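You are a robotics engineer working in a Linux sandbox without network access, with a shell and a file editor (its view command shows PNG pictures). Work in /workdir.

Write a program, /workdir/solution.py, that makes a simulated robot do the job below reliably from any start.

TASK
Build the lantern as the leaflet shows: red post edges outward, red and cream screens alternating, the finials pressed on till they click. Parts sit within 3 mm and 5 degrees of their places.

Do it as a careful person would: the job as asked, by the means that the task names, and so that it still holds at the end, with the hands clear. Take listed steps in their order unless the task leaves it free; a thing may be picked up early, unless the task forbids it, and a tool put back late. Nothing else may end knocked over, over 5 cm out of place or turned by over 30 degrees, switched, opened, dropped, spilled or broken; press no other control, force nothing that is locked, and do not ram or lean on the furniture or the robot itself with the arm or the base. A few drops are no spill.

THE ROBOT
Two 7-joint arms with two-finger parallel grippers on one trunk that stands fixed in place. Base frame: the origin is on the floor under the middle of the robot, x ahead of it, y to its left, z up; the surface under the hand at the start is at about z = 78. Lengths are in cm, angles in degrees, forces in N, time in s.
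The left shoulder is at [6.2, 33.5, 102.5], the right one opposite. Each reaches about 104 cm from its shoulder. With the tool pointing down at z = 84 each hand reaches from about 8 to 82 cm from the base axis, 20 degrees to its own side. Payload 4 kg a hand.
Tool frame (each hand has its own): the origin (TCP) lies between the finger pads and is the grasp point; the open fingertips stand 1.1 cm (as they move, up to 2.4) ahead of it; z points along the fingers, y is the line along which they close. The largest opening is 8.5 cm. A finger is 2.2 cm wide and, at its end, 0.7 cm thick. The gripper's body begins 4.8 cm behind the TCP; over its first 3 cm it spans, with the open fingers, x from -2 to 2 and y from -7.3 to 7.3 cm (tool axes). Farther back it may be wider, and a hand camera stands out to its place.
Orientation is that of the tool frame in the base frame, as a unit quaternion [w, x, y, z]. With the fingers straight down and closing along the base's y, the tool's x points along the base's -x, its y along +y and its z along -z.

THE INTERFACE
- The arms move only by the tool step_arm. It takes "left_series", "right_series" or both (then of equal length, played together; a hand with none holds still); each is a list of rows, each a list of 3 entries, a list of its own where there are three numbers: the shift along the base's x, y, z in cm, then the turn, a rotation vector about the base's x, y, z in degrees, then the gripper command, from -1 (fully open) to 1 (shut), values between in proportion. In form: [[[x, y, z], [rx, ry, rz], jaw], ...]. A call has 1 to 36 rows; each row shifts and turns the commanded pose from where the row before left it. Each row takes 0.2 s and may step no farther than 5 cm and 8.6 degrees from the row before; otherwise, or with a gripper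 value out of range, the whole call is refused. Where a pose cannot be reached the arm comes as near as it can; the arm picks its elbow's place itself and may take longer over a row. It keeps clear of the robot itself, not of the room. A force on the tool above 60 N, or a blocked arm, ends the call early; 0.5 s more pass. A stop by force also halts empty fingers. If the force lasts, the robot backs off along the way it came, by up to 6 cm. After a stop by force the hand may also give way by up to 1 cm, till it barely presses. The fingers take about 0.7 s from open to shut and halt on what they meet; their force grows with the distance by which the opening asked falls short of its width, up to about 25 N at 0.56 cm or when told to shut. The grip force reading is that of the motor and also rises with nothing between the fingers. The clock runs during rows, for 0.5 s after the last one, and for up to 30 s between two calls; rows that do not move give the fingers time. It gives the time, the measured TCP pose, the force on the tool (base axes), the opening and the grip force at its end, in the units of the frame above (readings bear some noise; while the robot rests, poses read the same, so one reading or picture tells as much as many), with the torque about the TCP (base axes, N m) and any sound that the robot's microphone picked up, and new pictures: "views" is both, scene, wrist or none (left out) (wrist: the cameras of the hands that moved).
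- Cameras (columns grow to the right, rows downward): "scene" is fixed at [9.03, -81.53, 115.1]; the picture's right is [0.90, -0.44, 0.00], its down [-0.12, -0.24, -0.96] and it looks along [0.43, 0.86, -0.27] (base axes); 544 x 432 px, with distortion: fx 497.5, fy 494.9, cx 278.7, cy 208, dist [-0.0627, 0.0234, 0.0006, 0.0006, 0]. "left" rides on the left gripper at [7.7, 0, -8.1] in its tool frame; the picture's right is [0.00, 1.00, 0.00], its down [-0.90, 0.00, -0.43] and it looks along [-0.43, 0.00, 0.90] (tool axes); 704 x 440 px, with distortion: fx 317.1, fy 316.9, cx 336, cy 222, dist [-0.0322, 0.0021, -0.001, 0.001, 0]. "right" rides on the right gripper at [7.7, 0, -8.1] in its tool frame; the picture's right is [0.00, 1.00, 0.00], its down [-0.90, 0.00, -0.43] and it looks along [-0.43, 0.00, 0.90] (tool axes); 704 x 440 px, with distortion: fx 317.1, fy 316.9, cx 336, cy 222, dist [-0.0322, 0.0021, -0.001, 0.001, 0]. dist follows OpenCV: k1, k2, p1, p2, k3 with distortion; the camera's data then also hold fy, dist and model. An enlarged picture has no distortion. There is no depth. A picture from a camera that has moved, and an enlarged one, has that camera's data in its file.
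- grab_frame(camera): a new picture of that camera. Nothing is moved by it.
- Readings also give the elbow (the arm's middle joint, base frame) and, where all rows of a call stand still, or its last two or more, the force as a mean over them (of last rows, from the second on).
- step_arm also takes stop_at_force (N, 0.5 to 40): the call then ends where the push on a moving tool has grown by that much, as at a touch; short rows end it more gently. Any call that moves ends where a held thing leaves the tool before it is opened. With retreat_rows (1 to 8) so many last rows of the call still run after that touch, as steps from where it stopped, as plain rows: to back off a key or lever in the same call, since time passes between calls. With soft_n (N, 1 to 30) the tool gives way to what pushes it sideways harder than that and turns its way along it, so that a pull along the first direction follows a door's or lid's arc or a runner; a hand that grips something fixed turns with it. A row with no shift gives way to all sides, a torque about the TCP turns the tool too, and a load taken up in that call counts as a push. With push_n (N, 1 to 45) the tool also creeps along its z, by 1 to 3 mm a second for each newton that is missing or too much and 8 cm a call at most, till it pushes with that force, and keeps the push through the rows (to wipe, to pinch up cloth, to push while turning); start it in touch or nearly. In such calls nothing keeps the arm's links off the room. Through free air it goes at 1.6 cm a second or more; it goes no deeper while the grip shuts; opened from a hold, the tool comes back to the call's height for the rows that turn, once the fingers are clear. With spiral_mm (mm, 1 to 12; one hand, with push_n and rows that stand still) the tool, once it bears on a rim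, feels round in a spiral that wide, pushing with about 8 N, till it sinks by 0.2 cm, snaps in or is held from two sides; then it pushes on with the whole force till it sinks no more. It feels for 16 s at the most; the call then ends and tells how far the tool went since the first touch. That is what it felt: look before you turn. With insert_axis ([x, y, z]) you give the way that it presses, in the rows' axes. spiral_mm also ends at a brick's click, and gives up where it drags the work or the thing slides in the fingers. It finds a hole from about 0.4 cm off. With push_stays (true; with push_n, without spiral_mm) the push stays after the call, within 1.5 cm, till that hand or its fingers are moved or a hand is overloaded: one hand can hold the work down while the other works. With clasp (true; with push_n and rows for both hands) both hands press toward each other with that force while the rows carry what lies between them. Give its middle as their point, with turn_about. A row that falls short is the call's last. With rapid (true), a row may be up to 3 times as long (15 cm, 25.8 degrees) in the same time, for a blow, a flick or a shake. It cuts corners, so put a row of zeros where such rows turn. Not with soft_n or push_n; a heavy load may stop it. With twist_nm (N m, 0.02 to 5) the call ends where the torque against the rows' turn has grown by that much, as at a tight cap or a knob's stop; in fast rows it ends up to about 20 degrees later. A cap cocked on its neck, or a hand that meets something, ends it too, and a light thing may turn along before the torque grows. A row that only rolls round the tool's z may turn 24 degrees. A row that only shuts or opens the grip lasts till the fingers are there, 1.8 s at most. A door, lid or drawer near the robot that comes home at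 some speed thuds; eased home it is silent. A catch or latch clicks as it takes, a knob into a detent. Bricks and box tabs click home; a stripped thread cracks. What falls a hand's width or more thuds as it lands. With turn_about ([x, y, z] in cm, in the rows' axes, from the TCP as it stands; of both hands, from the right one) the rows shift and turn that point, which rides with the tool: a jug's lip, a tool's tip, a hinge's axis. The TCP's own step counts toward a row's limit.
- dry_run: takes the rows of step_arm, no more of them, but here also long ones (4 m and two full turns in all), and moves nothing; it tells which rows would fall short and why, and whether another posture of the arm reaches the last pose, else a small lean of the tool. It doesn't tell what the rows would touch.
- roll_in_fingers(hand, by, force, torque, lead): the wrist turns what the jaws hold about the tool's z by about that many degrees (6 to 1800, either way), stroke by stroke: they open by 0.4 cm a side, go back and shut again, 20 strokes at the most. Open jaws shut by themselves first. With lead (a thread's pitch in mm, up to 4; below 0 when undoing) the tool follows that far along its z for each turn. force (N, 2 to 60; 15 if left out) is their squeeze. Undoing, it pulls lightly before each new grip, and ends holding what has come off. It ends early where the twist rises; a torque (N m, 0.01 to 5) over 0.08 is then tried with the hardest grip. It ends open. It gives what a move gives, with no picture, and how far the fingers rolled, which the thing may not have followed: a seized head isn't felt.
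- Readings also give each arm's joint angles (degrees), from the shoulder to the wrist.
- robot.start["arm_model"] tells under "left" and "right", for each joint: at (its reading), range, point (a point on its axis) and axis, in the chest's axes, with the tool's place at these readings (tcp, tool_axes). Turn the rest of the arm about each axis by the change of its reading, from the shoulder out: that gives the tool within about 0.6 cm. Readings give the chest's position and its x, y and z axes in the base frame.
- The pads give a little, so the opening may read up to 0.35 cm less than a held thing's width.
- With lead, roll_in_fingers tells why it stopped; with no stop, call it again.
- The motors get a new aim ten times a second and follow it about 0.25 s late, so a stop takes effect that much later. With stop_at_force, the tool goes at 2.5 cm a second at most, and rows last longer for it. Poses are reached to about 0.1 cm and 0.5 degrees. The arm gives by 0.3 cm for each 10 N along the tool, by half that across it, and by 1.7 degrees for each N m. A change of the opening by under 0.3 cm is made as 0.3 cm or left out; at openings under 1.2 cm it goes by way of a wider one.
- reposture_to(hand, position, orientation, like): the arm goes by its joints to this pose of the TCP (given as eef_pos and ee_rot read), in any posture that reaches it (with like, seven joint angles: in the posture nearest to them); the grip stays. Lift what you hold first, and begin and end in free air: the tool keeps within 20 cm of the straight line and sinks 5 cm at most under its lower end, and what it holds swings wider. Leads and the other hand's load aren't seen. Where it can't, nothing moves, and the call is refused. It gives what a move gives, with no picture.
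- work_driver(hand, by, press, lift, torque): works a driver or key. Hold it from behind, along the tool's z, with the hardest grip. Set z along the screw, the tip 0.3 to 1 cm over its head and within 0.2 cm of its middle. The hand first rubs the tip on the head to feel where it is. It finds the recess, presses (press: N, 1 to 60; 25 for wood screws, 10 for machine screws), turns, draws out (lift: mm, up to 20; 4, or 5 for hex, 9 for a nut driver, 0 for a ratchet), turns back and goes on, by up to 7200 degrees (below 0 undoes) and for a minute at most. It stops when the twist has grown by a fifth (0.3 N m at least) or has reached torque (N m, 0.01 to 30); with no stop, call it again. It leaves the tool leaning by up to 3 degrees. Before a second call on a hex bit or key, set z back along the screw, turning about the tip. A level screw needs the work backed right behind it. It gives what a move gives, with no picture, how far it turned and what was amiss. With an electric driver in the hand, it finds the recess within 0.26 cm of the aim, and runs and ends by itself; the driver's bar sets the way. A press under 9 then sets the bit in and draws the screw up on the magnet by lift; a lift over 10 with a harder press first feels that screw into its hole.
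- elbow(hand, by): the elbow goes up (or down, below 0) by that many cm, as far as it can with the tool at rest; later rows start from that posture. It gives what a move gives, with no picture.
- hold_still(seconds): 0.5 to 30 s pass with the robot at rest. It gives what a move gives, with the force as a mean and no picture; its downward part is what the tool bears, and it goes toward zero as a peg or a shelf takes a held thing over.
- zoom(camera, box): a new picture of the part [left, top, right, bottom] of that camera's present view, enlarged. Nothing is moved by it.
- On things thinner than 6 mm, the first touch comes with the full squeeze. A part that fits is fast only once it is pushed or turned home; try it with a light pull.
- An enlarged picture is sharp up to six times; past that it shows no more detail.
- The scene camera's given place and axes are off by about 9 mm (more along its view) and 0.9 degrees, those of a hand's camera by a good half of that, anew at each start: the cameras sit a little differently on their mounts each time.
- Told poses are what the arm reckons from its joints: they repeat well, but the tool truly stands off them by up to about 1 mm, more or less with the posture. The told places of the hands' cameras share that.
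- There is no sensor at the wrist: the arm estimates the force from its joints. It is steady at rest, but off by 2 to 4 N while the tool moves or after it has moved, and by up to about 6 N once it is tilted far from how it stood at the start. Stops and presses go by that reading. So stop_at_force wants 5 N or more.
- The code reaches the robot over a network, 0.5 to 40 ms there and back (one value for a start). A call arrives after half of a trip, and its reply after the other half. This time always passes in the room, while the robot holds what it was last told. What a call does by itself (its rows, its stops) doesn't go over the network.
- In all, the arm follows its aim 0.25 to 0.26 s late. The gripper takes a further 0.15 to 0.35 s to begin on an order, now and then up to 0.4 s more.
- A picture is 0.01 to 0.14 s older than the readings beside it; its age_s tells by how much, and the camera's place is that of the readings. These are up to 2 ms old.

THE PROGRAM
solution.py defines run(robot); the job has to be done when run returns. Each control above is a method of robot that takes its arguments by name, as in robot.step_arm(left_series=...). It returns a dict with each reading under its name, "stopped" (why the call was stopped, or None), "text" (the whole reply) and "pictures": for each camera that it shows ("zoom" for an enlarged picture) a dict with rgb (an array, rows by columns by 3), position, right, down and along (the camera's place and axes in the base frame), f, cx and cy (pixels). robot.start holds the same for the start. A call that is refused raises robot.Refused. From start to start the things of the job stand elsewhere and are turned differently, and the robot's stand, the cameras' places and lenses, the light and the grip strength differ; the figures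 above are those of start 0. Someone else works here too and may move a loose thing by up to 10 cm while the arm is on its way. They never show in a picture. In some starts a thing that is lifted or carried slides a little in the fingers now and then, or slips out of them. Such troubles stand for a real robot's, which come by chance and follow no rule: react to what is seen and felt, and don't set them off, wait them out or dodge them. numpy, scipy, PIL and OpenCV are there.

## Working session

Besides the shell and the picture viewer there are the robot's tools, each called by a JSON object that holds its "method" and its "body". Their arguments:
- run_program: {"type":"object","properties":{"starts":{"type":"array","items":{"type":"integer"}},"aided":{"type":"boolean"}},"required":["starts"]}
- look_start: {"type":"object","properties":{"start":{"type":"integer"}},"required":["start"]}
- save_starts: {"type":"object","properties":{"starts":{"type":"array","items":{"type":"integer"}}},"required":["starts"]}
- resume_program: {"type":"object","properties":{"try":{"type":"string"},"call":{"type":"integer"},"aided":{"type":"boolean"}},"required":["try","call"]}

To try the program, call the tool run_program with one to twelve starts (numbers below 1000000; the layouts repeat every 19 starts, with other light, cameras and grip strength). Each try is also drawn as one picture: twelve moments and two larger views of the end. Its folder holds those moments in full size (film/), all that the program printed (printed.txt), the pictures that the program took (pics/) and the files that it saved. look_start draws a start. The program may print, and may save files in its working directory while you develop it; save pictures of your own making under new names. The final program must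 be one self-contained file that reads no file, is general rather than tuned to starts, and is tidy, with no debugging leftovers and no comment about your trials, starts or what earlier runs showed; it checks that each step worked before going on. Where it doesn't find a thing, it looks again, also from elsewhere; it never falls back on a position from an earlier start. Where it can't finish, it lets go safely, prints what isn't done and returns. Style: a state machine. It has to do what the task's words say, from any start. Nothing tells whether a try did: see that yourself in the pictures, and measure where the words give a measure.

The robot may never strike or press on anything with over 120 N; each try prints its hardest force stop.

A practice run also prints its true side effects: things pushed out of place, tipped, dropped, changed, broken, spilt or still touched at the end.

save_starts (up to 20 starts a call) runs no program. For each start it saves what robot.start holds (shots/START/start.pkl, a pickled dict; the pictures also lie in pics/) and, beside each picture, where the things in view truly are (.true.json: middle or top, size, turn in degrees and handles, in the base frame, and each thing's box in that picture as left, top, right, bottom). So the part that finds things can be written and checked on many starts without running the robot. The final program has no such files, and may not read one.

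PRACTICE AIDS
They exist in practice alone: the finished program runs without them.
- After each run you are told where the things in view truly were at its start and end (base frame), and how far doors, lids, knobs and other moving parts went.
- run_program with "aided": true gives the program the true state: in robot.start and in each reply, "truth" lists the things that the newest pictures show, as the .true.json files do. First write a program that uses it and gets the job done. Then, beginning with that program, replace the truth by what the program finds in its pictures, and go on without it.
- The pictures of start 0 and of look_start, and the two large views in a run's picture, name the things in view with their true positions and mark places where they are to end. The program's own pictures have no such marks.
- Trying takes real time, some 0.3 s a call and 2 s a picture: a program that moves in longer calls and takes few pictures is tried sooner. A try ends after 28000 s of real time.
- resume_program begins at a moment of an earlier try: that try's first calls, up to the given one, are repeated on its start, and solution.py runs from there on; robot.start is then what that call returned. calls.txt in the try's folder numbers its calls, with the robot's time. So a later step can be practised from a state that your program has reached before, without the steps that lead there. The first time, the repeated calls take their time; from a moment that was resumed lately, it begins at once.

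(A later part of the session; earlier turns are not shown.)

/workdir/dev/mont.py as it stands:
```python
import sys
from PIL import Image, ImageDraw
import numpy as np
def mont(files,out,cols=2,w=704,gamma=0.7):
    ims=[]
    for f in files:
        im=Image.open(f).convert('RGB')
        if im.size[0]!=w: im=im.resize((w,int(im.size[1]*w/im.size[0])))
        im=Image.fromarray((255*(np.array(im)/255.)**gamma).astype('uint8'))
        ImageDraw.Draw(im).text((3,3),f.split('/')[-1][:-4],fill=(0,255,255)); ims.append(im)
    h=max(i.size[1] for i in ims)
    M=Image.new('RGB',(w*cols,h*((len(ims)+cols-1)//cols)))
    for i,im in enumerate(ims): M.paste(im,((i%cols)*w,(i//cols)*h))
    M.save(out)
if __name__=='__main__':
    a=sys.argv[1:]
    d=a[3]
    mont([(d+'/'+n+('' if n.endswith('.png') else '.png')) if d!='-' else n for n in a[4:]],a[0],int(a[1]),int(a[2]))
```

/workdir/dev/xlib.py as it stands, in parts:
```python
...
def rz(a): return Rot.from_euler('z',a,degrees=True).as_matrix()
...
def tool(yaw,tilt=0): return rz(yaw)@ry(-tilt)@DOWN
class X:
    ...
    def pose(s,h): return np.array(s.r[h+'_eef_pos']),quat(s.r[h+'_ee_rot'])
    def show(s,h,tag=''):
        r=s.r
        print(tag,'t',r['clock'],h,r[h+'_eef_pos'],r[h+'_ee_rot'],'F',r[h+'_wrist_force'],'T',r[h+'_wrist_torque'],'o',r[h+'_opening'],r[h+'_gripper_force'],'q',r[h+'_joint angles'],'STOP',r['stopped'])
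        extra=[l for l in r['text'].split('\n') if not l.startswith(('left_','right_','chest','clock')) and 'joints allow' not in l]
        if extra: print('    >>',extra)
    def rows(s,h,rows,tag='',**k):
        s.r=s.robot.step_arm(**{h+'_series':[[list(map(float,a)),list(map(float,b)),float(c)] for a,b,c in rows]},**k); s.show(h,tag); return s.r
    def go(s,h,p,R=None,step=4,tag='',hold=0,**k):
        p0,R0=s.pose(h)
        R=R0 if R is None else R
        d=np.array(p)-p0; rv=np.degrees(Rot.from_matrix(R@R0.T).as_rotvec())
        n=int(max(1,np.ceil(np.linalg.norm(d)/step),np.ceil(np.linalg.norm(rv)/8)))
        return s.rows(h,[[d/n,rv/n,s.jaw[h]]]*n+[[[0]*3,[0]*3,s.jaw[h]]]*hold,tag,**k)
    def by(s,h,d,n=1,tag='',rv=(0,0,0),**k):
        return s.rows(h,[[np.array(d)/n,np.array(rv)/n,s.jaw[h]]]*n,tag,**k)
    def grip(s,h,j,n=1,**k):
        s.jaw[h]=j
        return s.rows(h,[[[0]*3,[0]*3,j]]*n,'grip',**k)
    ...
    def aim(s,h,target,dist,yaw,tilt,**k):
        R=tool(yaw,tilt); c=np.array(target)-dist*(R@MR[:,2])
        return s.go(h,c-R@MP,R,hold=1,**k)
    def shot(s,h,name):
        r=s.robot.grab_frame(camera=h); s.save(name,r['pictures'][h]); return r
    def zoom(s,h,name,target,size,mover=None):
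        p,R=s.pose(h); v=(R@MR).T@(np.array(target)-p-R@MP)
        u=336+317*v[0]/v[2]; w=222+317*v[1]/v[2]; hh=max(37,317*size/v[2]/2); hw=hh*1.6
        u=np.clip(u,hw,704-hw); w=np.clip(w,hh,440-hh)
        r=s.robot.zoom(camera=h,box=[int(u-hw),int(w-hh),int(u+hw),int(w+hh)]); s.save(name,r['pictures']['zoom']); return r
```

View /tmp/a.png

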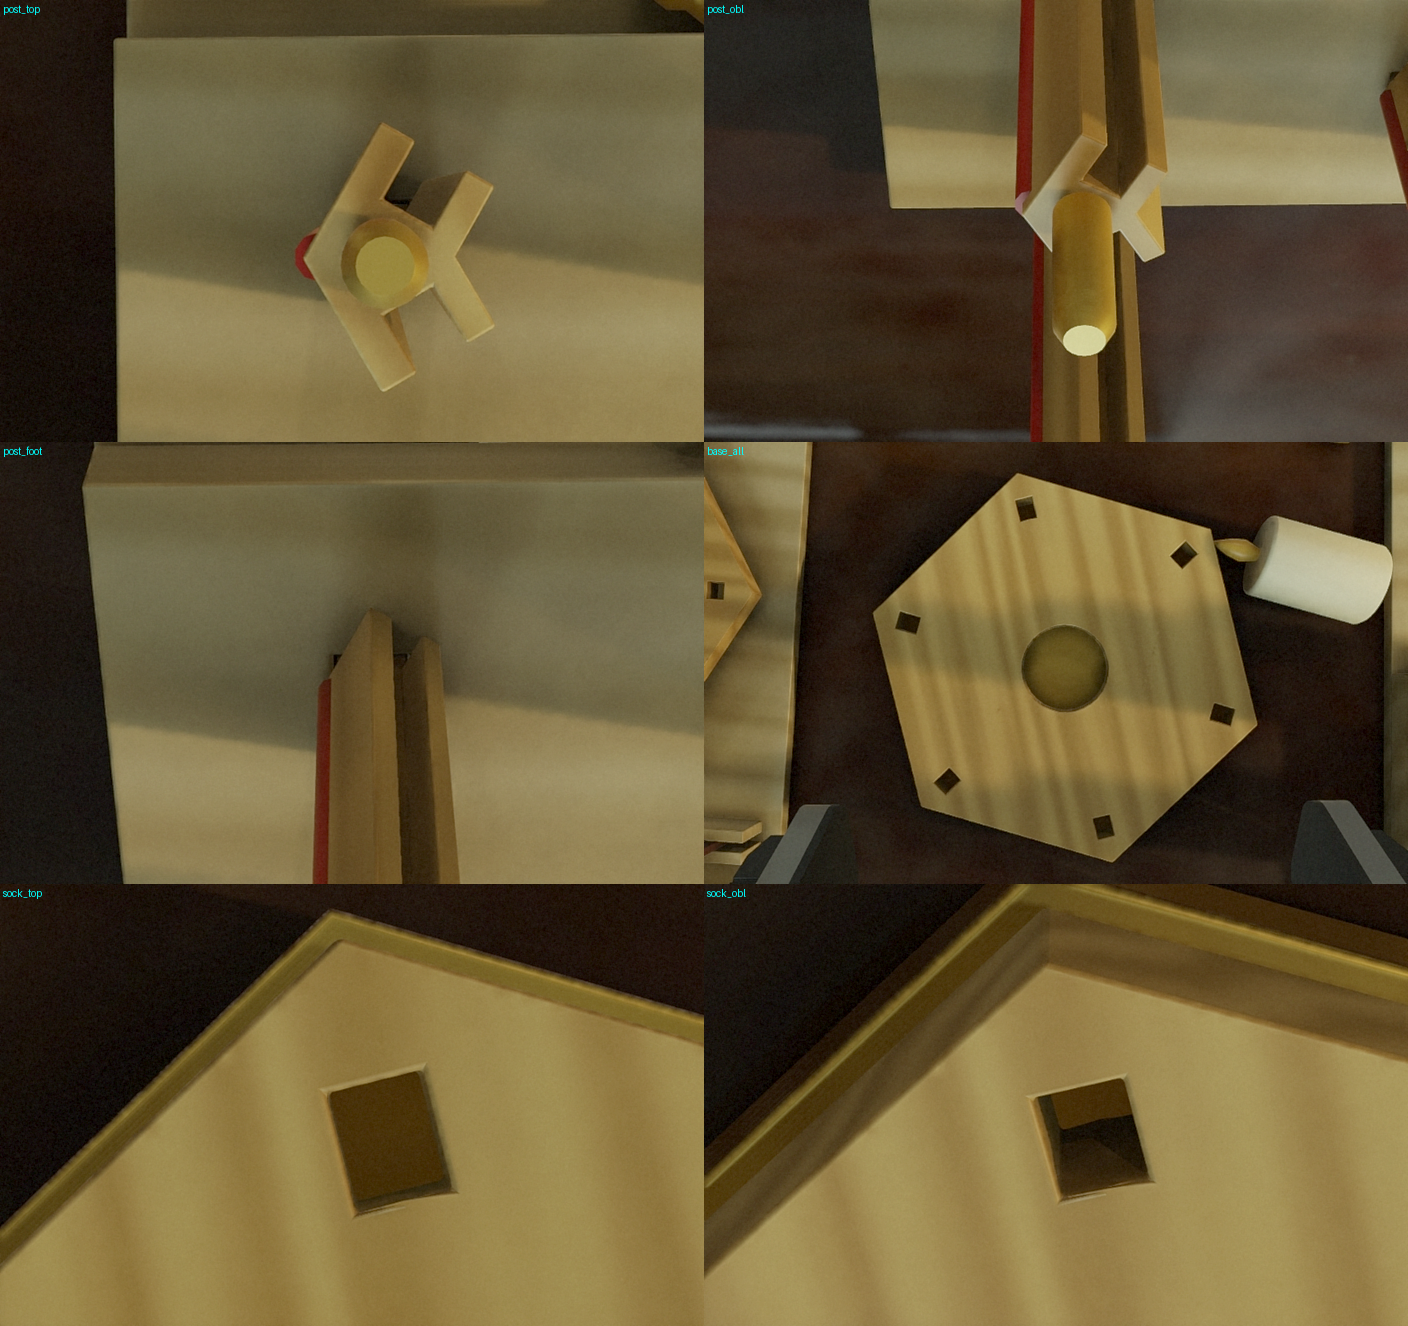

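View /tmp/b.png

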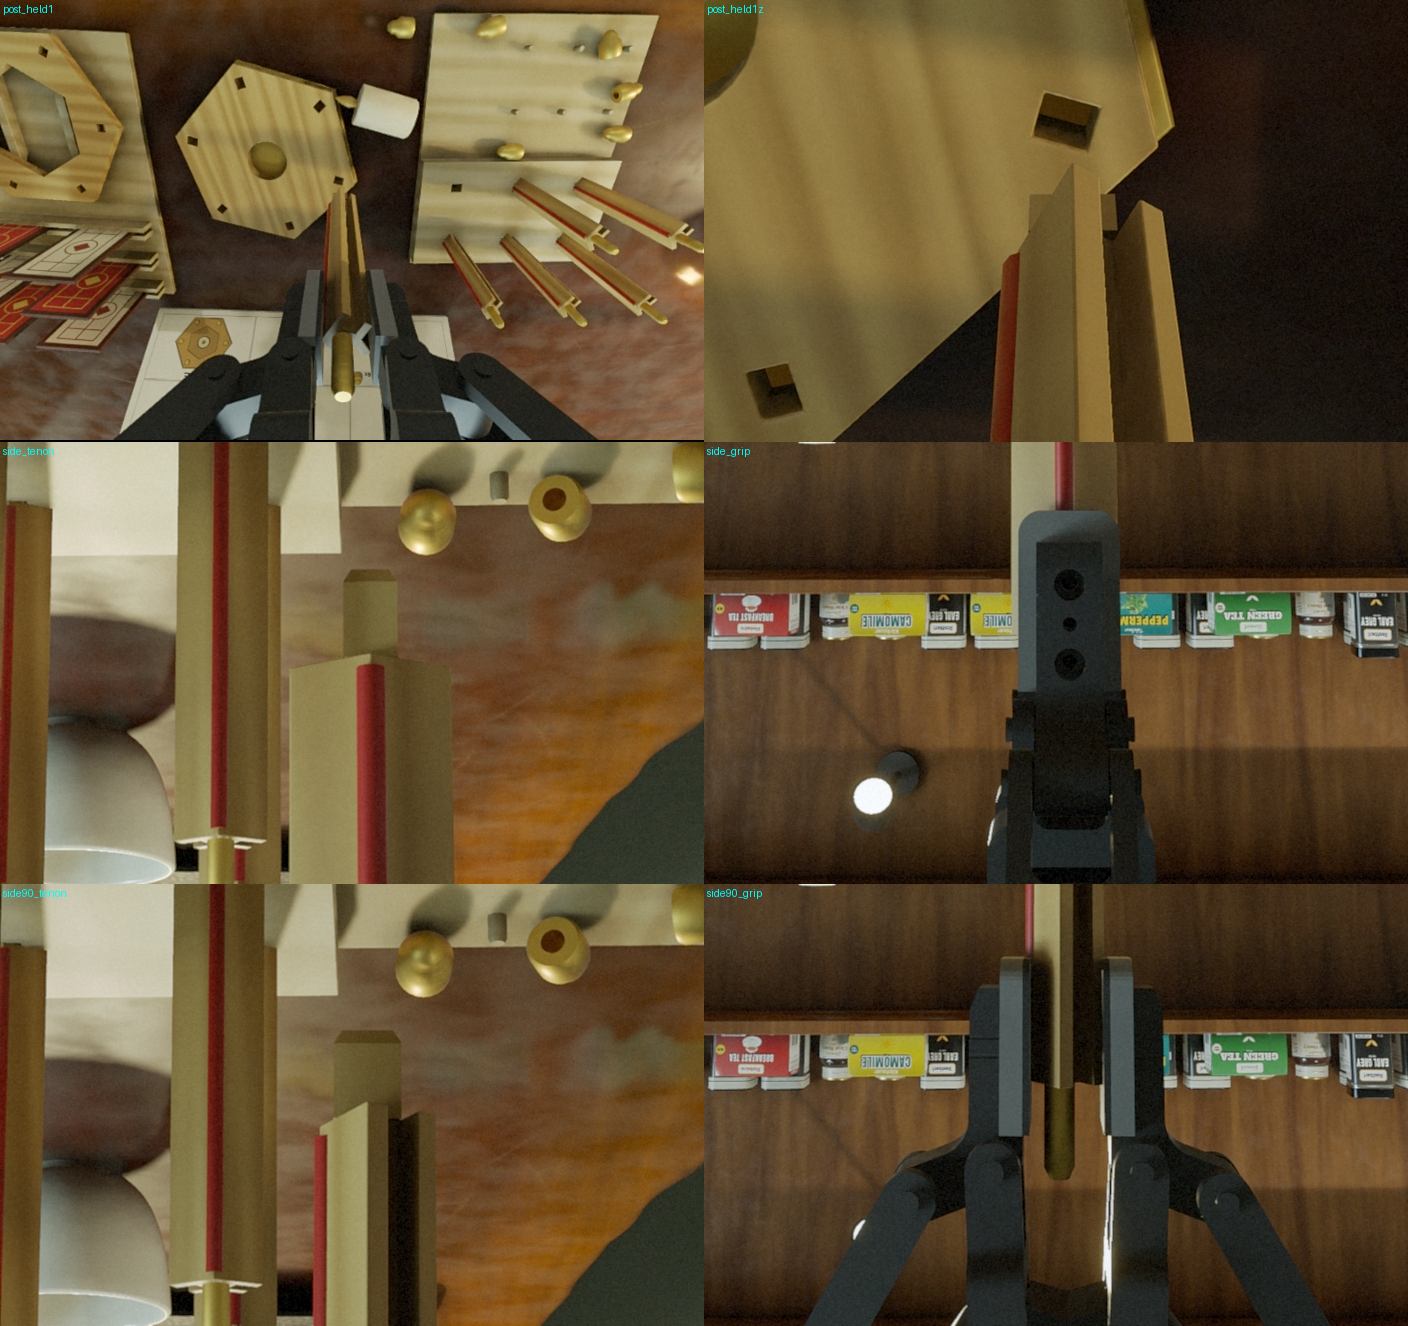

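```bash
cd /workdir; python3 dev/mont.py /tmp/a.png 2 704 runs/003_start0 well_obl fin_top tray_top tray_obl ring_all ring_obl scr_top side_all; cat > /tmp/m.py <<'EOF'
import pickle,numpy as np,sys
def load(n,d='runs/003_start0/'): return pickle.load(open(d+n+'.pkl','rb'))
def ray(p,u,v): 
    d=p['right']*(u-p['cx'])/p['f']+p['down']*(v-p['cy'])/p.get('fy',p['f'])+p['along']; return d
def onz(p,u,v,z):
    d=ray(p,u,v); return p['position']+d*(z-p['position'][2])/d[2]
def onp(p,u,v,ax,c):
    d=ray(p,u,v); return p['position']+d*(c-p['position'][ax])/d[ax]
if __name__=='__main__':
    p=load('post_top'); print({k:v for k,v in p.items() if k not in('rgb','r')})
    c=onz(p,385,264,94.3)
    c0=onz(p,384,257,92.5)
    for uv in [(304,258),(295,258),(384,123),(413,140),(385,199),(434,228),(468,170),(493,187),(456,257),(493,326),(469,341),(415,373),(384,391)]:
        print(uv,(onz(p,*uv,92.5)-c0).round(3))
    print('pin',onz(p,428,264,94.3)-onz(p,341,264,94.3), onz(p,414,264,94.5)-onz(p,356,264,94.5))
    p=load('sock_top')
    P=[onz(p,u,v-884,80.7) for u,v in [(328,1092),(422,1071),(450,1186),(358,1209)]]
    print([np.linalg.norm(P[i]-P[i-1]).round(3) for i in range(4)], np.mean(P,0), onz(p,340,940-884,80.7))
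    P=[onz(p,u,v-884,80.7) for u,v in [(321,1089),(426,1064),(458,1192),(355,1218)]]
    print([np.linalg.norm(P[i]-P[i-1]).round(3) for i in range(4)])
    p=load('base_all')
    P=np.array([onz(p,u-704,v-442,80.7) for u,v in [(1025,508),(1184,554),(1222,713),(1104,827),(947,781),(908,622)]]); c=P.mean(0); print(c,np.linalg.norm(P-c,axis=1))
    P=np.array([onz(p,u-704,v-442,80.7) for u,v in [(1018,474),(1210,530),(1257,724),(1113,861),(921,805),(874,613)]]); print(c,np.linalg.norm(P-c,axis=1))
    print(onz(p,1109-704,668-442,80.7)-onz(p,1022-704,668-442,80.7))
    p=load('side_tenon')
    for uv in [(344,582),(397,582),(349,570),(391,570),(344,657),(398,657)]: print(onp(p,uv[0],uv[1]-442,1,4.5).round(3))
    p=load('side90_tenon')
    for uv in [(334,1043),(401,1043),(341,1031),(394,1031),(334,1115),(401,1115)]: print(onp(p,uv[0],uv[1]-884,1,4.6).round(3))
    p=load('side90_grip')
    for uv in [(1015,957),(1015,1136),(1060,1088),(1060,1180),(1045,1150),(1075,1150),(1060,1285),(1030,1000),(1103,1000),(970,1020),(1163,1020)]: print(uv,onp(p,uv[0]-704,uv[1]-884,1,4.5).round(3))
EOF
python3 /tmp/m.py
```

```text
{'position': array([ 47.98,  18.1 , 109.05]), 'right': array([ 3.e-04,  1.e+00, -5.e-04]), 'down': array([ 1.0e+00, -3.0e-04,  8.6e-03]), 'along': array([ 8.6e-03, -5.0e-04, -1.0e+00]), 'f': 1872.1, 'cx': 355.1, 'cy': 220.7, 'age_s': 0.047}
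(304, 258) [ 0.009 -0.707  0.   ]
(295, 258) [ 0.009 -0.787  0.   ]
(384, 123) [-1.184  0.     0.   ]
(413, 140) [-1.034  0.256  0.   ]
(385, 199) [-0.513  0.009  0.   ]
(434, 228) [-0.256  0.442  0.   ]
(468, 170) [-0.769  0.743  0.   ]
(493, 187) [-0.619  0.964  0.   ]
(456, 257) [0.    0.637 0.   ]
(493, 326) [0.611 0.964 0.   ]
(469, 341) [0.743 0.752 0.   ]
(415, 373) [1.027 0.274 0.   ]
(384, 391) [ 1.186 -0.     0.   ]
pin [1.94797059e-04 6.85585956e-01 0.00000000e+00] [1.28103794e-04 4.50859796e-01 0.00000000e+00]
[np.float64(1.028), np.float64(0.82), np.float64(1.008), np.float64(0.807)] [37.24924426 -4.39797777 80.7       ] [35.55132513 -4.81618205 80.7       ]
[np.float64(1.135), np.float64(0.918), np.float64(1.123), np.float64(0.904)]
[44.95051779 -2.49411835 80.7       ] [7.98316583 7.98261634 7.94619348 7.99276957 7.96771232 7.94524009]
[44.95051779 -2.49411835 80.7       ] [9.65942914 9.69261363 9.72979772 9.71234586 9.69680431 9.65411752]
[-0.0073458   4.22877766  0.        ]
[44.223  4.5   92.781]
[43.41   4.5   92.795]
[44.144  4.5   92.589]
[43.499  4.5   92.6  ]
[44.237  4.5   93.978]
[43.414  4.5   93.991]
[44.323  4.6   93.036]
[43.302  4.6   93.052]
[44.214  4.6   92.846]
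[43.405  4.6   92.859]
[44.335  4.6   94.177]
[43.32   4.6   94.192]
(1015, 957) [ 45.01    4.5   103.669]
(1015, 1136) [ 45.036   4.5   107.676]
(1060, 1088) [ 43.993   4.5   106.63 ]
(1060, 1180) [ 44.02    4.5   108.637]
(1045, 1150) [ 44.353   4.5   107.986]
(1075, 1150) [ 43.669   4.5   107.991]
(1060, 1285) [ 44.049   4.5   110.863]
(1030, 1000) [ 44.667   4.5   104.654]
(1103, 1000) [ 42.967   4.5   104.67 ]
(970, 1020) [ 46.066   4.5   105.093]
(1163, 1020) [ 41.585   4.5   105.135]
```

View /tmp/a.png

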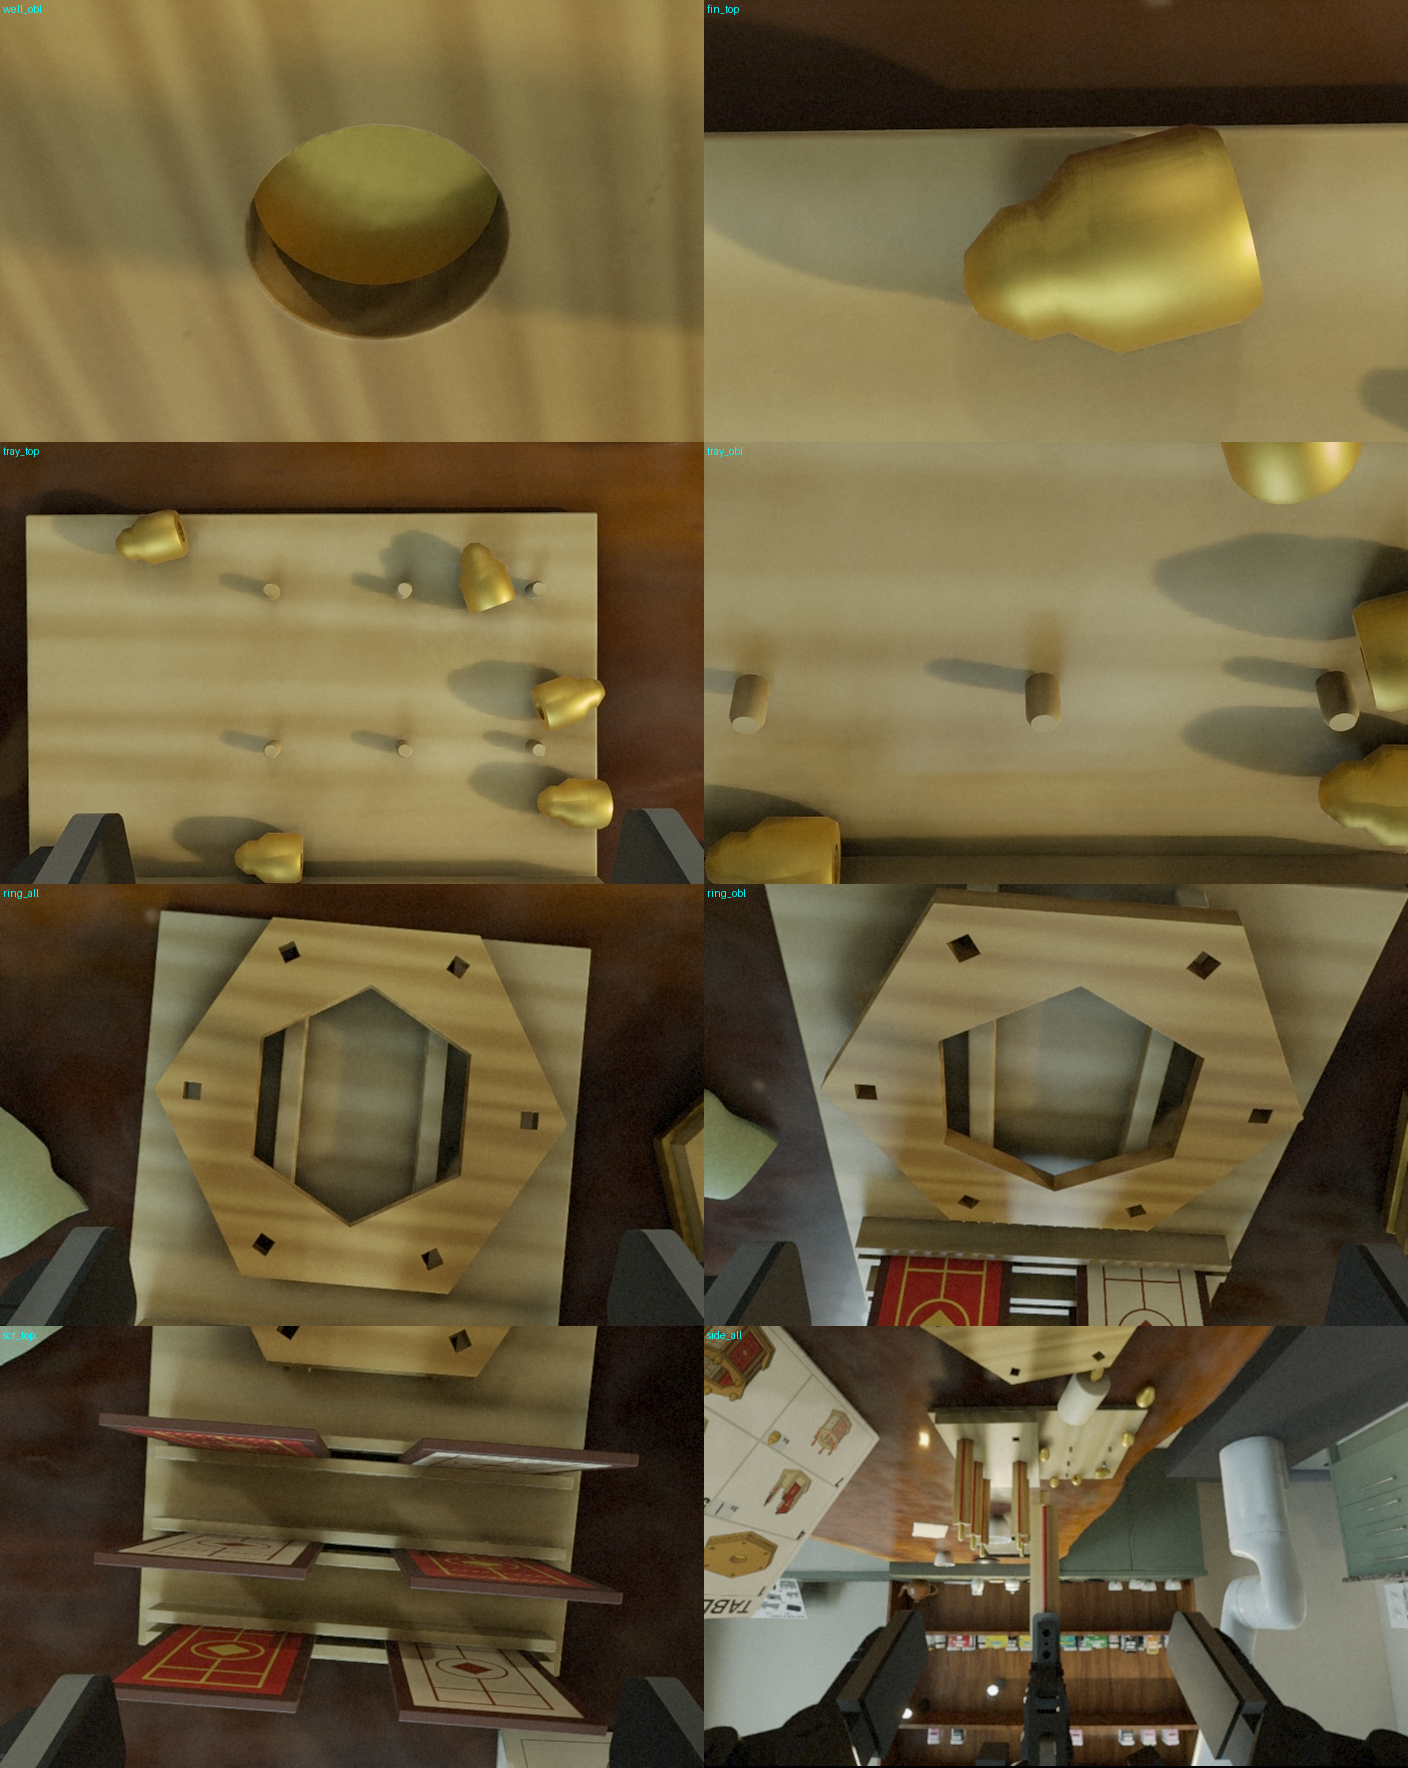

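```bash
cd /workdir; cat >> dev/xlib.py <<'EOF'
    def turn(s,h,p,dyaw,tag='',**k):
        p0,R0=s.pose(h); d=np.array(p)-p0
        n=int(max(1,np.ceil(np.linalg.norm(d)/4),np.ceil(abs(dyaw)/20)))
        if np.linalg.norm(d)>1e-6: n=max(n,int(np.ceil(abs(dyaw)/8.5)))
        while n>36:
            s.rows(h,[[d/n,np.array([0,0,dyaw/n]),s.jaw[h]]]*36,tag); d=d*(n-36)/n; dyaw=dyaw*(n-36)/n; n-=36
        return s.rows(h,[[d/n,np.array([0,0,dyaw/n]),s.jaw[h]]]*n,tag,**k)
    def truth(s,name,cam='scene'):
        r=s.robot.grab_frame(camera=cam)
        t=r['truth']
        if isinstance(t,dict): t=t.get('things',t)
        out=[a for a in t if name in a['name']]
        for a in out: print('   TRUTH',a['name'],a['centre'],a['yaw'],a['tilt'])
        return out
EOF
cat > dev/e2.py <<'EOF'
def run(robot):
    x=X(robot); L='left'; Rr='right'
    print(type(robot.start['truth']), str(robot.start['truth'])[:300])
    T=robot.start['truth']
    if isinstance(T,dict): T=T['things']
    b=[a for a in T if 'base' in a['name']][0]
    c=np.array(b['centre']); 
    if c[0]>50:
        x.go(Rr,[38,-35,112],tool(0))
        x.grip(L,1)
        x.go(L,[c[0],c[1],90],tool(0))
        x.go(L,[c[0],c[1],84],tool(0))
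        x.by(L,[0,0,-4],8,'touch',stop_at_force=6)
        x.by(L,[0,0,0.4],1)
        x.grip(L,0.2)
        x.by(L,[-12,0,0],12,'drag')
        x.truth('base')
        x.by(L,[0,0,0],5,'rot',rv=(0,0,35))
        x.truth('base')
        x.grip(L,1)
        x.by(L,[0,0,25],6)
        x.go(L,[44,12,105],tool(0))
        x.grip(L,-1)
        x.go(Rr,[42,-25,108],tool(0))
        x.aim(Rr,[42,12,112],36,90,55); x.shot(Rr,'grip_side')
        x.zoom(Rr,'grip_side_z',[42,12,113],24)
        x.turn(L,[44,12,105],90); x.zoom(Rr,'grip_front_z',[44,12,113],24)
        x.grip(L,1); x.zoom(Rr,'grip_front_shut',[44,12,113],24)
        x.turn(L,[44,12,105],180);x.zoom(Rr,'grip_back_shut',[44,12,113],24)
        x.go(Rr,[42,-25,108],tool(0))
        r=robot.dry_run(left_series=[[[30,0,0],[0,0,0],1],[[0,0,0],[0,0,100],1]]); print(r['text'],r.keys())
        t=x.r['clock']
        x.r=robot.reposture_to(hand='left',position=[44,12,108],orientation=[0,0,1,0]); x.show(L,'repost'); print(x.r['text'])
        return
    x.go(Rr,[38,-35,112],tool(0))
    c=np.array([44.6,-2.9,0]); yaw=0
    racks=[(48,18),(55,18),(48,25),(55,25),(48,32),(55,32)]
    for i,phi in enumerate([-47,-107,13,-167,73,133]):
        D=(phi+90)%360
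        y0=0 if D<200 else 180
        y1=y0+D if y0==0 else y0+D-360
        if phi==-107: y0=180;y1=163
        P=np.array([*racks[i],0])+[0,0.09,0]
        x.jaw[L]=0.1
        x.turn(L,P+[0,0,108.5],y0-yaw); x.go(L,P+[0,0,98],tool(y0)); x.go(L,P+[0,0,92],tool(y0))
        x.grip(L,1)
        x.by(L,[0,0,2],4); x.go(L,P+[0,0,108.5])
        S=c+rz(phi)@[7.91,0,0]
        x.turn(L,S+[0,0,108.5],y1-y0); yaw=y1
        x.go(L,S+[0,0,94.6],tool(y1),hold=1)
        x.shot(L,'hover%d'%i); x.zoom(L,'hoverz%d'%i,S+[0,0,82],7)
        r=x.by(L,[0,0,-2.6],13,'ins',stop_at_force=6)
        if x.pose(L)[0][2]>92.5:
            x.zoom(L,'stuck%d'%i,S+[0,0,82],5)
            x.rows(L,[[[0]*3,[0]*3,1]]*5,'spiral',push_n=12,spiral_mm=4)
        else:
            x.rows(L,[[[0]*3,[0]*3,1]]*10,'push',push_n=12)
        x.grip(L,0.1)
        x.by(L,[0,0,16],4)
    x.truth('lantern')
    x.turn(L,[47,-3,104],-yaw); x.go(L,[47,-3,108],tool(0,-25)); x.shot(L,'posts_top'); x.zoom(L,'posts_topz',[44.6,-2.9,92],20)
    x.go(L,[35,25,112],tool(0))
EOF
cat dev/xlib.py dev/e2.py > solution.py
```

```text
(no output)
```

{"method": "run_program", "body": {"starts": [0,8], "aided": true}}

```text
start 0: the program ran to its end; ended at 159 s after 92 calls; force stops 0; side effects: none; picture: runs/004_start0/film.png
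truly, at the start (base frame, cm): lantern base middle [44.6, -2.9, 79.3], turned 13.0 degrees; battery candle middle [39.5, 8.4, 80.0], turned -16.0 degrees; top ring middle [40.1, -27.8, 80.5], turned -95.0 degrees; lantern post middle [48.0, 32.1, 86.7], turned -90.0 degrees; lantern screen middle [52.1, -34.0, 84.7], turned -95.0 degrees; lantern post middle [48.0, 25.1, 86.7], turned -90.0 degrees; lantern screen middle [52.9, -23.6, 84.7], turned -95.0 degrees; lantern post middle [48.0, 18.1, 86.7], turned -90.0 degrees; lantern screen middle [57.4, -24.0, 84.7], turned -95.0 degrees; lantern post middle [55.0, 32.1, 86.7], turned -90.0 degrees; lantern screen middle [56.6, -34.3, 84.7], turned -95.0 degrees; lantern post middle [55.0, 25.1, 86.7], turned -90.0 degrees; lantern screen middle [61.1, -34.7, 84.7], turned -95.0 degrees; lantern post middle [55.0, 18.1, 86.7], turned -90.0 degrees; lantern screen middle [61.9, -24.3, 84.7], turned -95.0 degrees; brass finial middle [32.2, 19.0, 79.7], turned -72.0 degrees
truly, at the end (base frame, cm): lantern base middle [44.6, -2.9, 79.3], turned 13.0 degrees; battery candle middle [39.5, 8.4, 80.0], turned -16.0 degrees; top ring middle [40.1, -27.8, 80.5], turned -95.0 degrees; lantern post middle [46.8, 4.6, 87.0], turned 74.0 degrees; lantern screen middle [52.1, -34.0, 84.7], turned -95.0 degrees; lantern post middle [52.2, -1.1, 87.0], turned 13.0 degrees; lantern screen middle [52.9, -23.6, 84.7], turned -95.0 degrees; lantern post middle [50.0, -8.6, 87.0], turned -47.0 degrees; lantern screen middle [57.4, -24.0, 84.7], turned -95.0 degrees; lantern post middle [39.2, 2.8, 87.0], turned 133.0 degrees; lantern screen middle [56.6, -34.3, 84.7], turned -95.0 degrees; lantern post middle [36.9, -4.7, 87.0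], turned -167.0 degrees; lantern screen middle [61.1, -34.7, 84.7], turned -95.0 degrees; lantern post middle [42.3, -10.5, 87.0], turned -107.0 degrees; lantern screen middle [61.9, -24.3, 84.7], turned -95.0 degrees; brass finial middle [32.4, 19.1, 79.7], turned 14.0 degrees
3, -0.368, 0.93, 0.002] F [-1.2, 1.4, -0.2] T [-0.17, -0.12, 0.06] o 1.73 25.0 q [14.2, 30.9, -42.6, 93.5, 22.4, 64.8, 74.3] STOP None
ins t 147.4 left [39.24, 2.89, 92.3] [-0.001, -0.368, 0.93, 0.001] F [0.1, 1.1, 0.2] T [-0.25, -0.16, 0.13] o 1.73 24.2 q [14.9, 32.5, -41.5, 95.7, 23.9, 61.2, 73.0] STOP stopped in row 13 (left hand): the force on the tool changed by as much as was asked; the commanded pose now lies on the row's line, as far along as the tool got
    >> ["stopped in row 13 (left hand): the force on the tool changed by as much as was asked; the commanded pose now lies on the row's line, as far along as the tool got"]
push t 149.9 left [39.25, 2.83, 92.28] [0.0, -0.368, 0.93, 0.0] F [-1.2, 1.6, 11.4] T [-0.14, -0.07, 0.12] o 1.73 24.6 q [15.0, 32.5, -41.5, 95.7, 24.0, 61.0, 73.0] STOP None
grip t 151.5 left [39.23, 2.85, 92.29] [0.0, -0.368, 0.93, -0.001] F [-0.8, 1.3, -0.2] T [-0.12, -0.09, 0.11] o 3.84 0.1 q [15.0, 32.4, -41.5, 95.8, 24.0, 60.9, 72.9] STOP None
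 t 152.8 left [39.19, 3.01, 107.67] [0.0, -0.368, 0.93, -0.001] F [-0.8, 0.8, -2.1] T [-0.18, 0.04, 0.05] o 3.8 0.0 q [13.4, 24.5, -45.2, 77.0, 17.2, 85.3, 79.6] STOP None
   TRUTH lantern base [44.6, -2.9, 79.3] 13.0 0
   TRUTH lantern post [46.8, 4.6, 87.0] 74.0 0
   TRUTH lantern screen [52.1, -34.0, 84.7] -95.0 0
   TRUTH lantern post [52.2, -1.1, 87.0] 13.0 0
   TRUTH lantern screen [52.9, -23.6, 84.7] -95.0 0
   TRUTH lantern post [50.0, -8.6, 87.0] -47.0 0
   TRUTH lantern screen [57.4, -24.0, 84.7] -95.0 0
   TRUTH lantern post [39.2, 2.8, 87.0] 133.0 0
   TRUTH lantern screen [56.6, -34.3, 84.7] -95.0 0
   TRUTH lantern post [36.9, -4.7, 87.0] -167.0 0
   TRUTH lantern screen [61.1, -34.7, 84.7] -95.0 0
   TRUTH lantern post [42.3, -10.5, 87.0] -107.0 0
   TRUTH lantern screen [61.9, -24.3, 84.7] -95.0 0
 t 154.5 left [46.97, -3.06, 103.95] [0.0, 0.0, 1.0, 0.003] F [-0.1, 0.4, -0.9] T [-0.01, 0.15, -0.03] o 3.84 0.0 q [19.5, 41.6, -50.1, 59.7, 30.8, 90.8, 119.0] STOP None
 t 156.0 left [47.0, -2.98, 107.19] [-0.169, -0.001, 0.986, 0.002] F [0.1, 2.0, -1.4] T [-0.22, 0.03, 0.0] o 3.84 0.1 q [27.2, 52.4, -36.7, 27.8, 14.3, 117.6, 130.7] STOP None
    >> ['left hand out of reach, approached as far as the arm can: row 4 (row 4: joint 6 at its end (1 is at the shoulder); short by 0.9 cm and 6.0 degrees)']
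 t 158.8 left [35.06, 25.08, 111.94] [0.001, -0.001, 1.0, -0.002] F [0.2, 0.6, -0.1] T [-0.11, 0.06, 0.06] o 3.84 0.1 q [-24.2, -1.2, -37.6, 93.9, -0.9, 86.9, 166.6] STOP None

start 8: the program ran to its end; ended at 55 s after 28 calls; force stops 0; side effects: none; picture: runs/004_start8/film.png
truly, at the start (base frame, cm): lantern base middle [55.0, -1.8, 79.3], turned 16.0 degrees; battery candle middle [44.7, 20.0, 82.8], turned -166.0 degrees; top ring middle [44.4, -28.1, 80.5], turned -87.0 degrees; lantern post middle [53.0, 32.2, 86.7], turned -90.0 degrees; lantern screen middle [57.1, -32.7, 84.7], turned -87.0 degrees; lantern post middle [53.0, 25.2, 86.7], turned -90.0 degrees; lantern screen middle [56.6, -22.3, 84.7], turned -87.0 degrees; lantern post middle [53.0, 18.2, 86.7], turned -90.0 degrees; lantern screen middle [61.1, -22.1, 84.7], turned -87.0 degrees; lantern post middle [60.0, 32.2, 86.7], turned -90.0 degrees; lantern screen middle [61.6, -32.5, 84.7], turned -87.0 degrees; lantern post middle [60.0, 25.2, 86.7], turned -90.0 degrees; lantern screen middle [66.1, -32.3, 84.7], turned -87.0 degrees; lantern post middle [60.0, 18.2, 86.7], turned -90.0 degrees; lantern screen middle [65.6, -21.9, 84.7], turned -87.0 degrees; brass finial middle [39.0, 33.5, 80.0], turned -90.0 degrees
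truly, at the end (base frame, cm): lantern base middle [44.0, -1.7, 79.3], turned 9.0 degrees; battery candle middle [44.7, 20.0, 82.8], turned -166.0 degrees; top ring middle [44.4, -28.1, 80.5], turned -87.0 degrees; lantern post middle [53.0, 32.2, 86.7], turned -90.0 degrees; lantern screen middle [57.1, -32.7, 84.7], turned -87.0 degrees; lantern post middle [53.0, 25.2, 86.7], turned -90.0 degrees; lantern screen middle [56.6, -22.3, 84.7], turned -87.0 degrees; lantern post middle [53.0, 18.2, 86.7], turned -90.0 degrees; lantern screen middle [61.1, -22.1, 84.7], turned -87.0 degrees; lantern post middle [60.0, 32.2, 86.7], turned -90.0 degrees; lantern screen middle [61.6, -32.5, 84.7], turned -87.0 degrees; lantern post middle [60.0, 25.2, 86.7], turned -90.0 degrees; lantern screen middle [66.1, -32.3, 84.7], turned -87.0 degrees; lantern post middle [60.0, 18.2, 86.7], turned -90.0 degrees; lantern screen middle [65.6, -21.9, 84.7], turned -87.0 degrees; brass finial middle [39.0, 33.5, 80.0], turned -90.0 degrees
28.9 q [12.3, 19.2, -23.0, 84.1, 7.3, 78.0, 144.4] STOP None
grip t 22.5 left [44.03, 12.03, 105.0] [0.0, 0.001, 1.0, -0.002] F [0.8, -0.9, 0.5] T [0.04, -0.03, -0.08] o 8.53 0.1 q [12.4, 19.2, -22.9, 84.1, 7.3, 78.1, 144.4] STOP None
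 t 24.4 right [41.97, -25.16, 107.97] [0.001, 0.0, 1.0, 0.001] F [1.0, -1.3, -1.3] T [0.21, 0.18, -0.04] o 8.53 0.0 q [-42.6, 24.9, -80.6, 90.1, 24.6, 85.8, 141.0] STOP None
 t 27.7 right [41.99, -12.42, 119.73] [0.325, -0.627, 0.629, 0.326] F [0.2, -2.9, 1.4] T [-0.02, 0.14, 0.1] o 8.53 0.1 q [-19.5, 82.5, -161.4, 94.1, 68.0, 103.7, 175.3] STOP None
 t 30.8 left [44.02, 12.01, 105.0] [0.001, 0.71, -0.705, -0.001] F [1.7, 0.7, 2.1] T [-0.07, 0.33, 0.02] o 8.53 0.0 q [23.5, 17.9, -7.3, 84.4, 2.3, 77.9, 58.7] STOP None
grip t 32.6 left [44.03, 12.04, 104.99] [0.0, 0.709, -0.705, -0.001] F [1.4, 1.1, 2.2] T [-0.2, 0.2, -0.06] o 0.0 30.3 q [23.5, 18.0, -7.3, 84.3, 2.3, 78.0, 58.8] STOP None
 t 37.7 left [44.08, 12.02, 104.98] [0.0, 0.705, 0.709, -0.001] F [0.2, -0.5, 1.2] T [-0.08, -0.1, 0.04] o 0.0 31.0 q [46.4, 18.2, 25.0, 85.2, -7.9, 78.4, -111.3] STOP None
 t 41.7 right [41.99, -24.96, 107.97] [0.003, 0.0, 1.0, 0.001] F [1.0, -1.3, -1.0] T [0.31, 0.24, 0.05] o 8.53 0.0 q [-38.5, 46.2, -106.9, 90.4, 45.2, 101.5, 116.4] STOP None
left hand would fall short: row 1, 2 (row 1: joint 4, 6 at its end (1 is at the shoulder); short by 6.1 cm and 0.0 degrees; no clear posture reaches the last pose from here; it does with the tool turned by [5.0, -30.0, 0.0] degrees about the base axes) dict_keys(['stopped', 'text', 'left hand would fall short', 'truth', 'pictures'])
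repost t 54.6 left [44.03, 11.95, 108.0] [-0.001, -0.001, 1.0, 0.002] F [0.1, 0.8, 1.7] T [-0.16, -0.02, 0.05] o 0.0 30.7 q [-4.2, 24.5, -51.9, 78.6, 19.2, 86.1, 133.5] STOP None
clock: 54.6
left_eef_pos: [44.03, 11.95, 108.0]
left_ee_rot: [-0.001, -0.001, 1.0, 0.002]
left_wrist_force: [0.1, 0.8, 1.7]
left_wrist_torque: [-0.16, -0.02, 0.05]
left_opening: 0.0
left_gripper_force: 30.7
left_joint angles: [-4.2, 24.5, -51.9, 78.6, 19.2, 86.1, 133.5]
left_elbow: [22.92, 35.0, 140.99]
right_eef_pos: [41.99, -24.96, 107.97]
right_ee_rot: [0.003, 0.0, 1.0, 0.002]
right_wrist_force: [1.3, -0.8, -1.1]
right_wrist_torque: [0.11, 0.24, -0.1]
right_opening: 8.53
right_gripper_force: 0.0
right_joint angles: [-38.6, 46.2, -106.9, 90.4, 45.2, 101.5, 116.5]
right_elbow: [28.6, -52.7, 132.01]
chest position: [-0.0, 0.0, 102.49]
chest axes: [[1.0, 0.0, 0.0], [0.0, 1.0, 0.0], [0.0, 0.0, 1.0]]
```

```bash
cd /workdir; ls runs; ls -la --time-style=full-iso runs/*/printed.txt
```

```text
002_start0
003_start0
004_start0
004_start8
-rw-r--r-- 1 agent agent   815 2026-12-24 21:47:21.490254953 +0000 runs/002_start0/printed.txt
-rw-r--r-- 1 agent agent  5380 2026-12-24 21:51:44.682718251 +0000 runs/003_start0/printed.txt
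-rw-r--r-- 1 agent agent 15369 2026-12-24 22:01:49.234286669 +0000 runs/004_start0/printed.txt
-rw-r--r-- 1 agent agent  5243 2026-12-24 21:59:13.050280960 +0000 runs/004_start8/printed.txt
```

```bash
cd /workdir; grep -E "^(ins|push|spiral)|>>" runs/004_start0/printed.txt | grep -v "the force on the tool changed by as much as was asked; the commanded pose now lies on the row's line, as far along as the tool got\"\]" | sed 's/q \[[^]]*\]//; s/(left hand).*//' | cut -c1-220; echo; sed -n 4,16p runs/004_start8/printed.txt | sed 's/q \[[^]]*\]//' | cut -c1-200;  python3 dev/mont.py /tmp/a.png 2 704 - runs/004_start8/grip_side.png runs/004_start8/grip_side_z.png runs/004_start8/grip_front_z.png runs/004_start8/grip_front_shut.png runs/004_start0/posts_topz.png runs/004_start0/hoverz3.png
```

```text
ins t 15.3 left [49.98, -8.69, 92.3] [0.0, -0.365, 0.931, -0.003] F [-1.4, 1.8, 3.5] T [-0.08, 0.08, 0.04] o 1.73 25.0  STOP None
push t 17.8 left [50.0, -8.72, 92.3] [0.001, -0.366, 0.931, -0.002] F [-2.6, 3.2, 11.8] T [0.04, 0.23, 0.04] o 1.73 25.4  STOP None
ins t 37.6 left [42.25, -10.48, 92.26] [0.002, 0.989, -0.149, 0.001] F [-0.9, 1.8, 3.4] T [0.06, -0.05, 0.19] o 1.73 25.1  STOP None
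push t 40.1 left [42.3, -10.5, 92.25] [0.002, 0.989, -0.149, 0.003] F [-1.4, 2.8, 12.0] T [0.13, -0.04, 0.18] o 1.73 24.6  STOP None
ins t 64.4 left [52.24, -1.17, 92.32] [0.0, 0.784, -0.62, 0.0] F [-2.0, 1.0, 4.8] T [-0.02, 0.12, 0.04] o 1.73 25.5  STOP None
push t 66.9 left [52.29, -1.27, 92.31] [0.0, 0.784, -0.62, 0.003] F [-2.2, 1.7, 11.5] T [-0.02, 0.16, 0.05] o 1.73 25.1  STOP None
ins t 86.1 left [36.95, -4.67, 92.27] [0.0, 0.781, -0.625, -0.001] F [-0.8, 0.9, 1.8] T [-0.19, 0.07, 0.2] o 1.73 24.6  STOP stopped in row 13 
push t 88.6 left [36.98, -4.71, 92.26] [0.0, 0.781, -0.625, 0.001] F [-1.0, 2.3, 11.6] T [-0.13, 0.14, 0.21] o 1.73 25.1  STOP None
ins t 109.1 left [46.85, 4.64, 93.74] [0.0, 0.989, -0.148, 0.001] F [0.2, 1.1, -0.7] T [-0.2, 0.13, 0.13] o 1.73 24.7  STOP stopped in row 7 
spiral t 127.2 left [46.85, 4.65, 92.01] [0.003, 0.99, -0.142, 0.003] F [0.2, 0.5, 7.9] T [-0.34, 0.03, -0.06] o 1.73 24.8  STOP None
    >> ['the left tool went since the first touch: [-0.01, 0.02, -0.34]']
ins t 147.4 left [39.24, 2.89, 92.3] [-0.001, -0.368, 0.93, 0.001] F [0.1, 1.1, 0.2] T [-0.25, -0.16, 0.13] o 1.73 24.2  STOP stopped in row 13 
push t 149.9 left [39.25, 2.83, 92.28] [0.0, -0.368, 0.93, 0.0] F [-1.2, 1.6, 11.4] T [-0.14, -0.07, 0.12] o 1.73 24.6  STOP None
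    >> ['left hand out of reach, approached as far as the arm can: row 4 (row 4: joint 6 at its end (1 is at the shoulder); short by 0.9 cm and 6.0 degrees)']

 t 6.6 left [55.07, -1.88, 90.05] [-0.001, 0.0, 1.0, 0.002] F [0.0, 0.3, 1.5] T [-0.18, -0.13, -0.02] o 0.0 30.6  STOP None
 t 7.5 left [54.88, -1.73, 84.02] [0.0, 0.001, 1.0, 0.001] F [0.3, 0.5, 1.4] T [-0.14, -0.08, -0.08] o 0.0 30.3  STOP None
touch t 9.5 left [54.95, -1.77, 81.57] [0.0, 0.0, 1.0, 0.001] F [-0.5, 1.4, 1.7] T [-0.17, -0.14, 0.02] o 0.0 27.2  STOP stopped in row 7 (left hand): the force on the tool changed by as much as was a
    >> ["stopped in row 7 (left hand): the force on the tool changed by as much as was asked; the commanded pose now lies on the row's line, as far along as the tool got"]
 t 10.2 left [54.92, -1.76, 81.96] [0.0, 0.001, 1.0, 0.0] F [-0.4, 1.8, -1.0] T [-0.27, -0.09, -0.03] o 0.0 30.3  STOP None
grip t 11.5 left [54.89, -1.76, 81.87] [0.0, 0.001, 1.0, 0.0] F [0.4, 2.0, 0.0] T [-0.52, -0.04, -0.05] o 3.56 0.0  STOP None
drag t 14.4 left [43.55, -1.68, 82.35] [0.008, -0.004, 1.0, -0.003] F [8.9, 1.7, 6.4] T [-0.19, 0.0, 0.12] o 3.56 0.1  STOP None
   TRUTH lantern base [44.5, -1.5, 79.4] 8.0 0
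rot t 15.9 left [43.53, -1.41, 82.33] [0.007, -0.302, 0.953, -0.003] F [8.5, 5.4, 7.3] T [0.16, 0.04, -0.13] o 3.47 0.1  STOP None
   TRUTH lantern base [44.2, -1.6, 79.3] 9.0 0
grip t 17.4 left [43.13, -1.7, 82.14] [0.001, -0.303, 0.953, -0.003] F [3.9, 1.3, 3.9] T [-0.13, -0.12, -0.04] o 0.0 29.3  STOP None
 t 19.1 left [42.85, -1.74, 106.94] [0.001, -0.299, 0.954, -0.001] F [1.0, 0.6, -0.3] T [-0.14, -0.13, -0.02] o 0.0 29.3  STOP None
 t 20.8 left [44.03, 12.04, 104.99] [0.0, 0.001, 1.0, -0.002] F [0.8, -0.8, 0.6] T [0.06, -0.01, -0.09] o 0.0 28.9  STOP None
```

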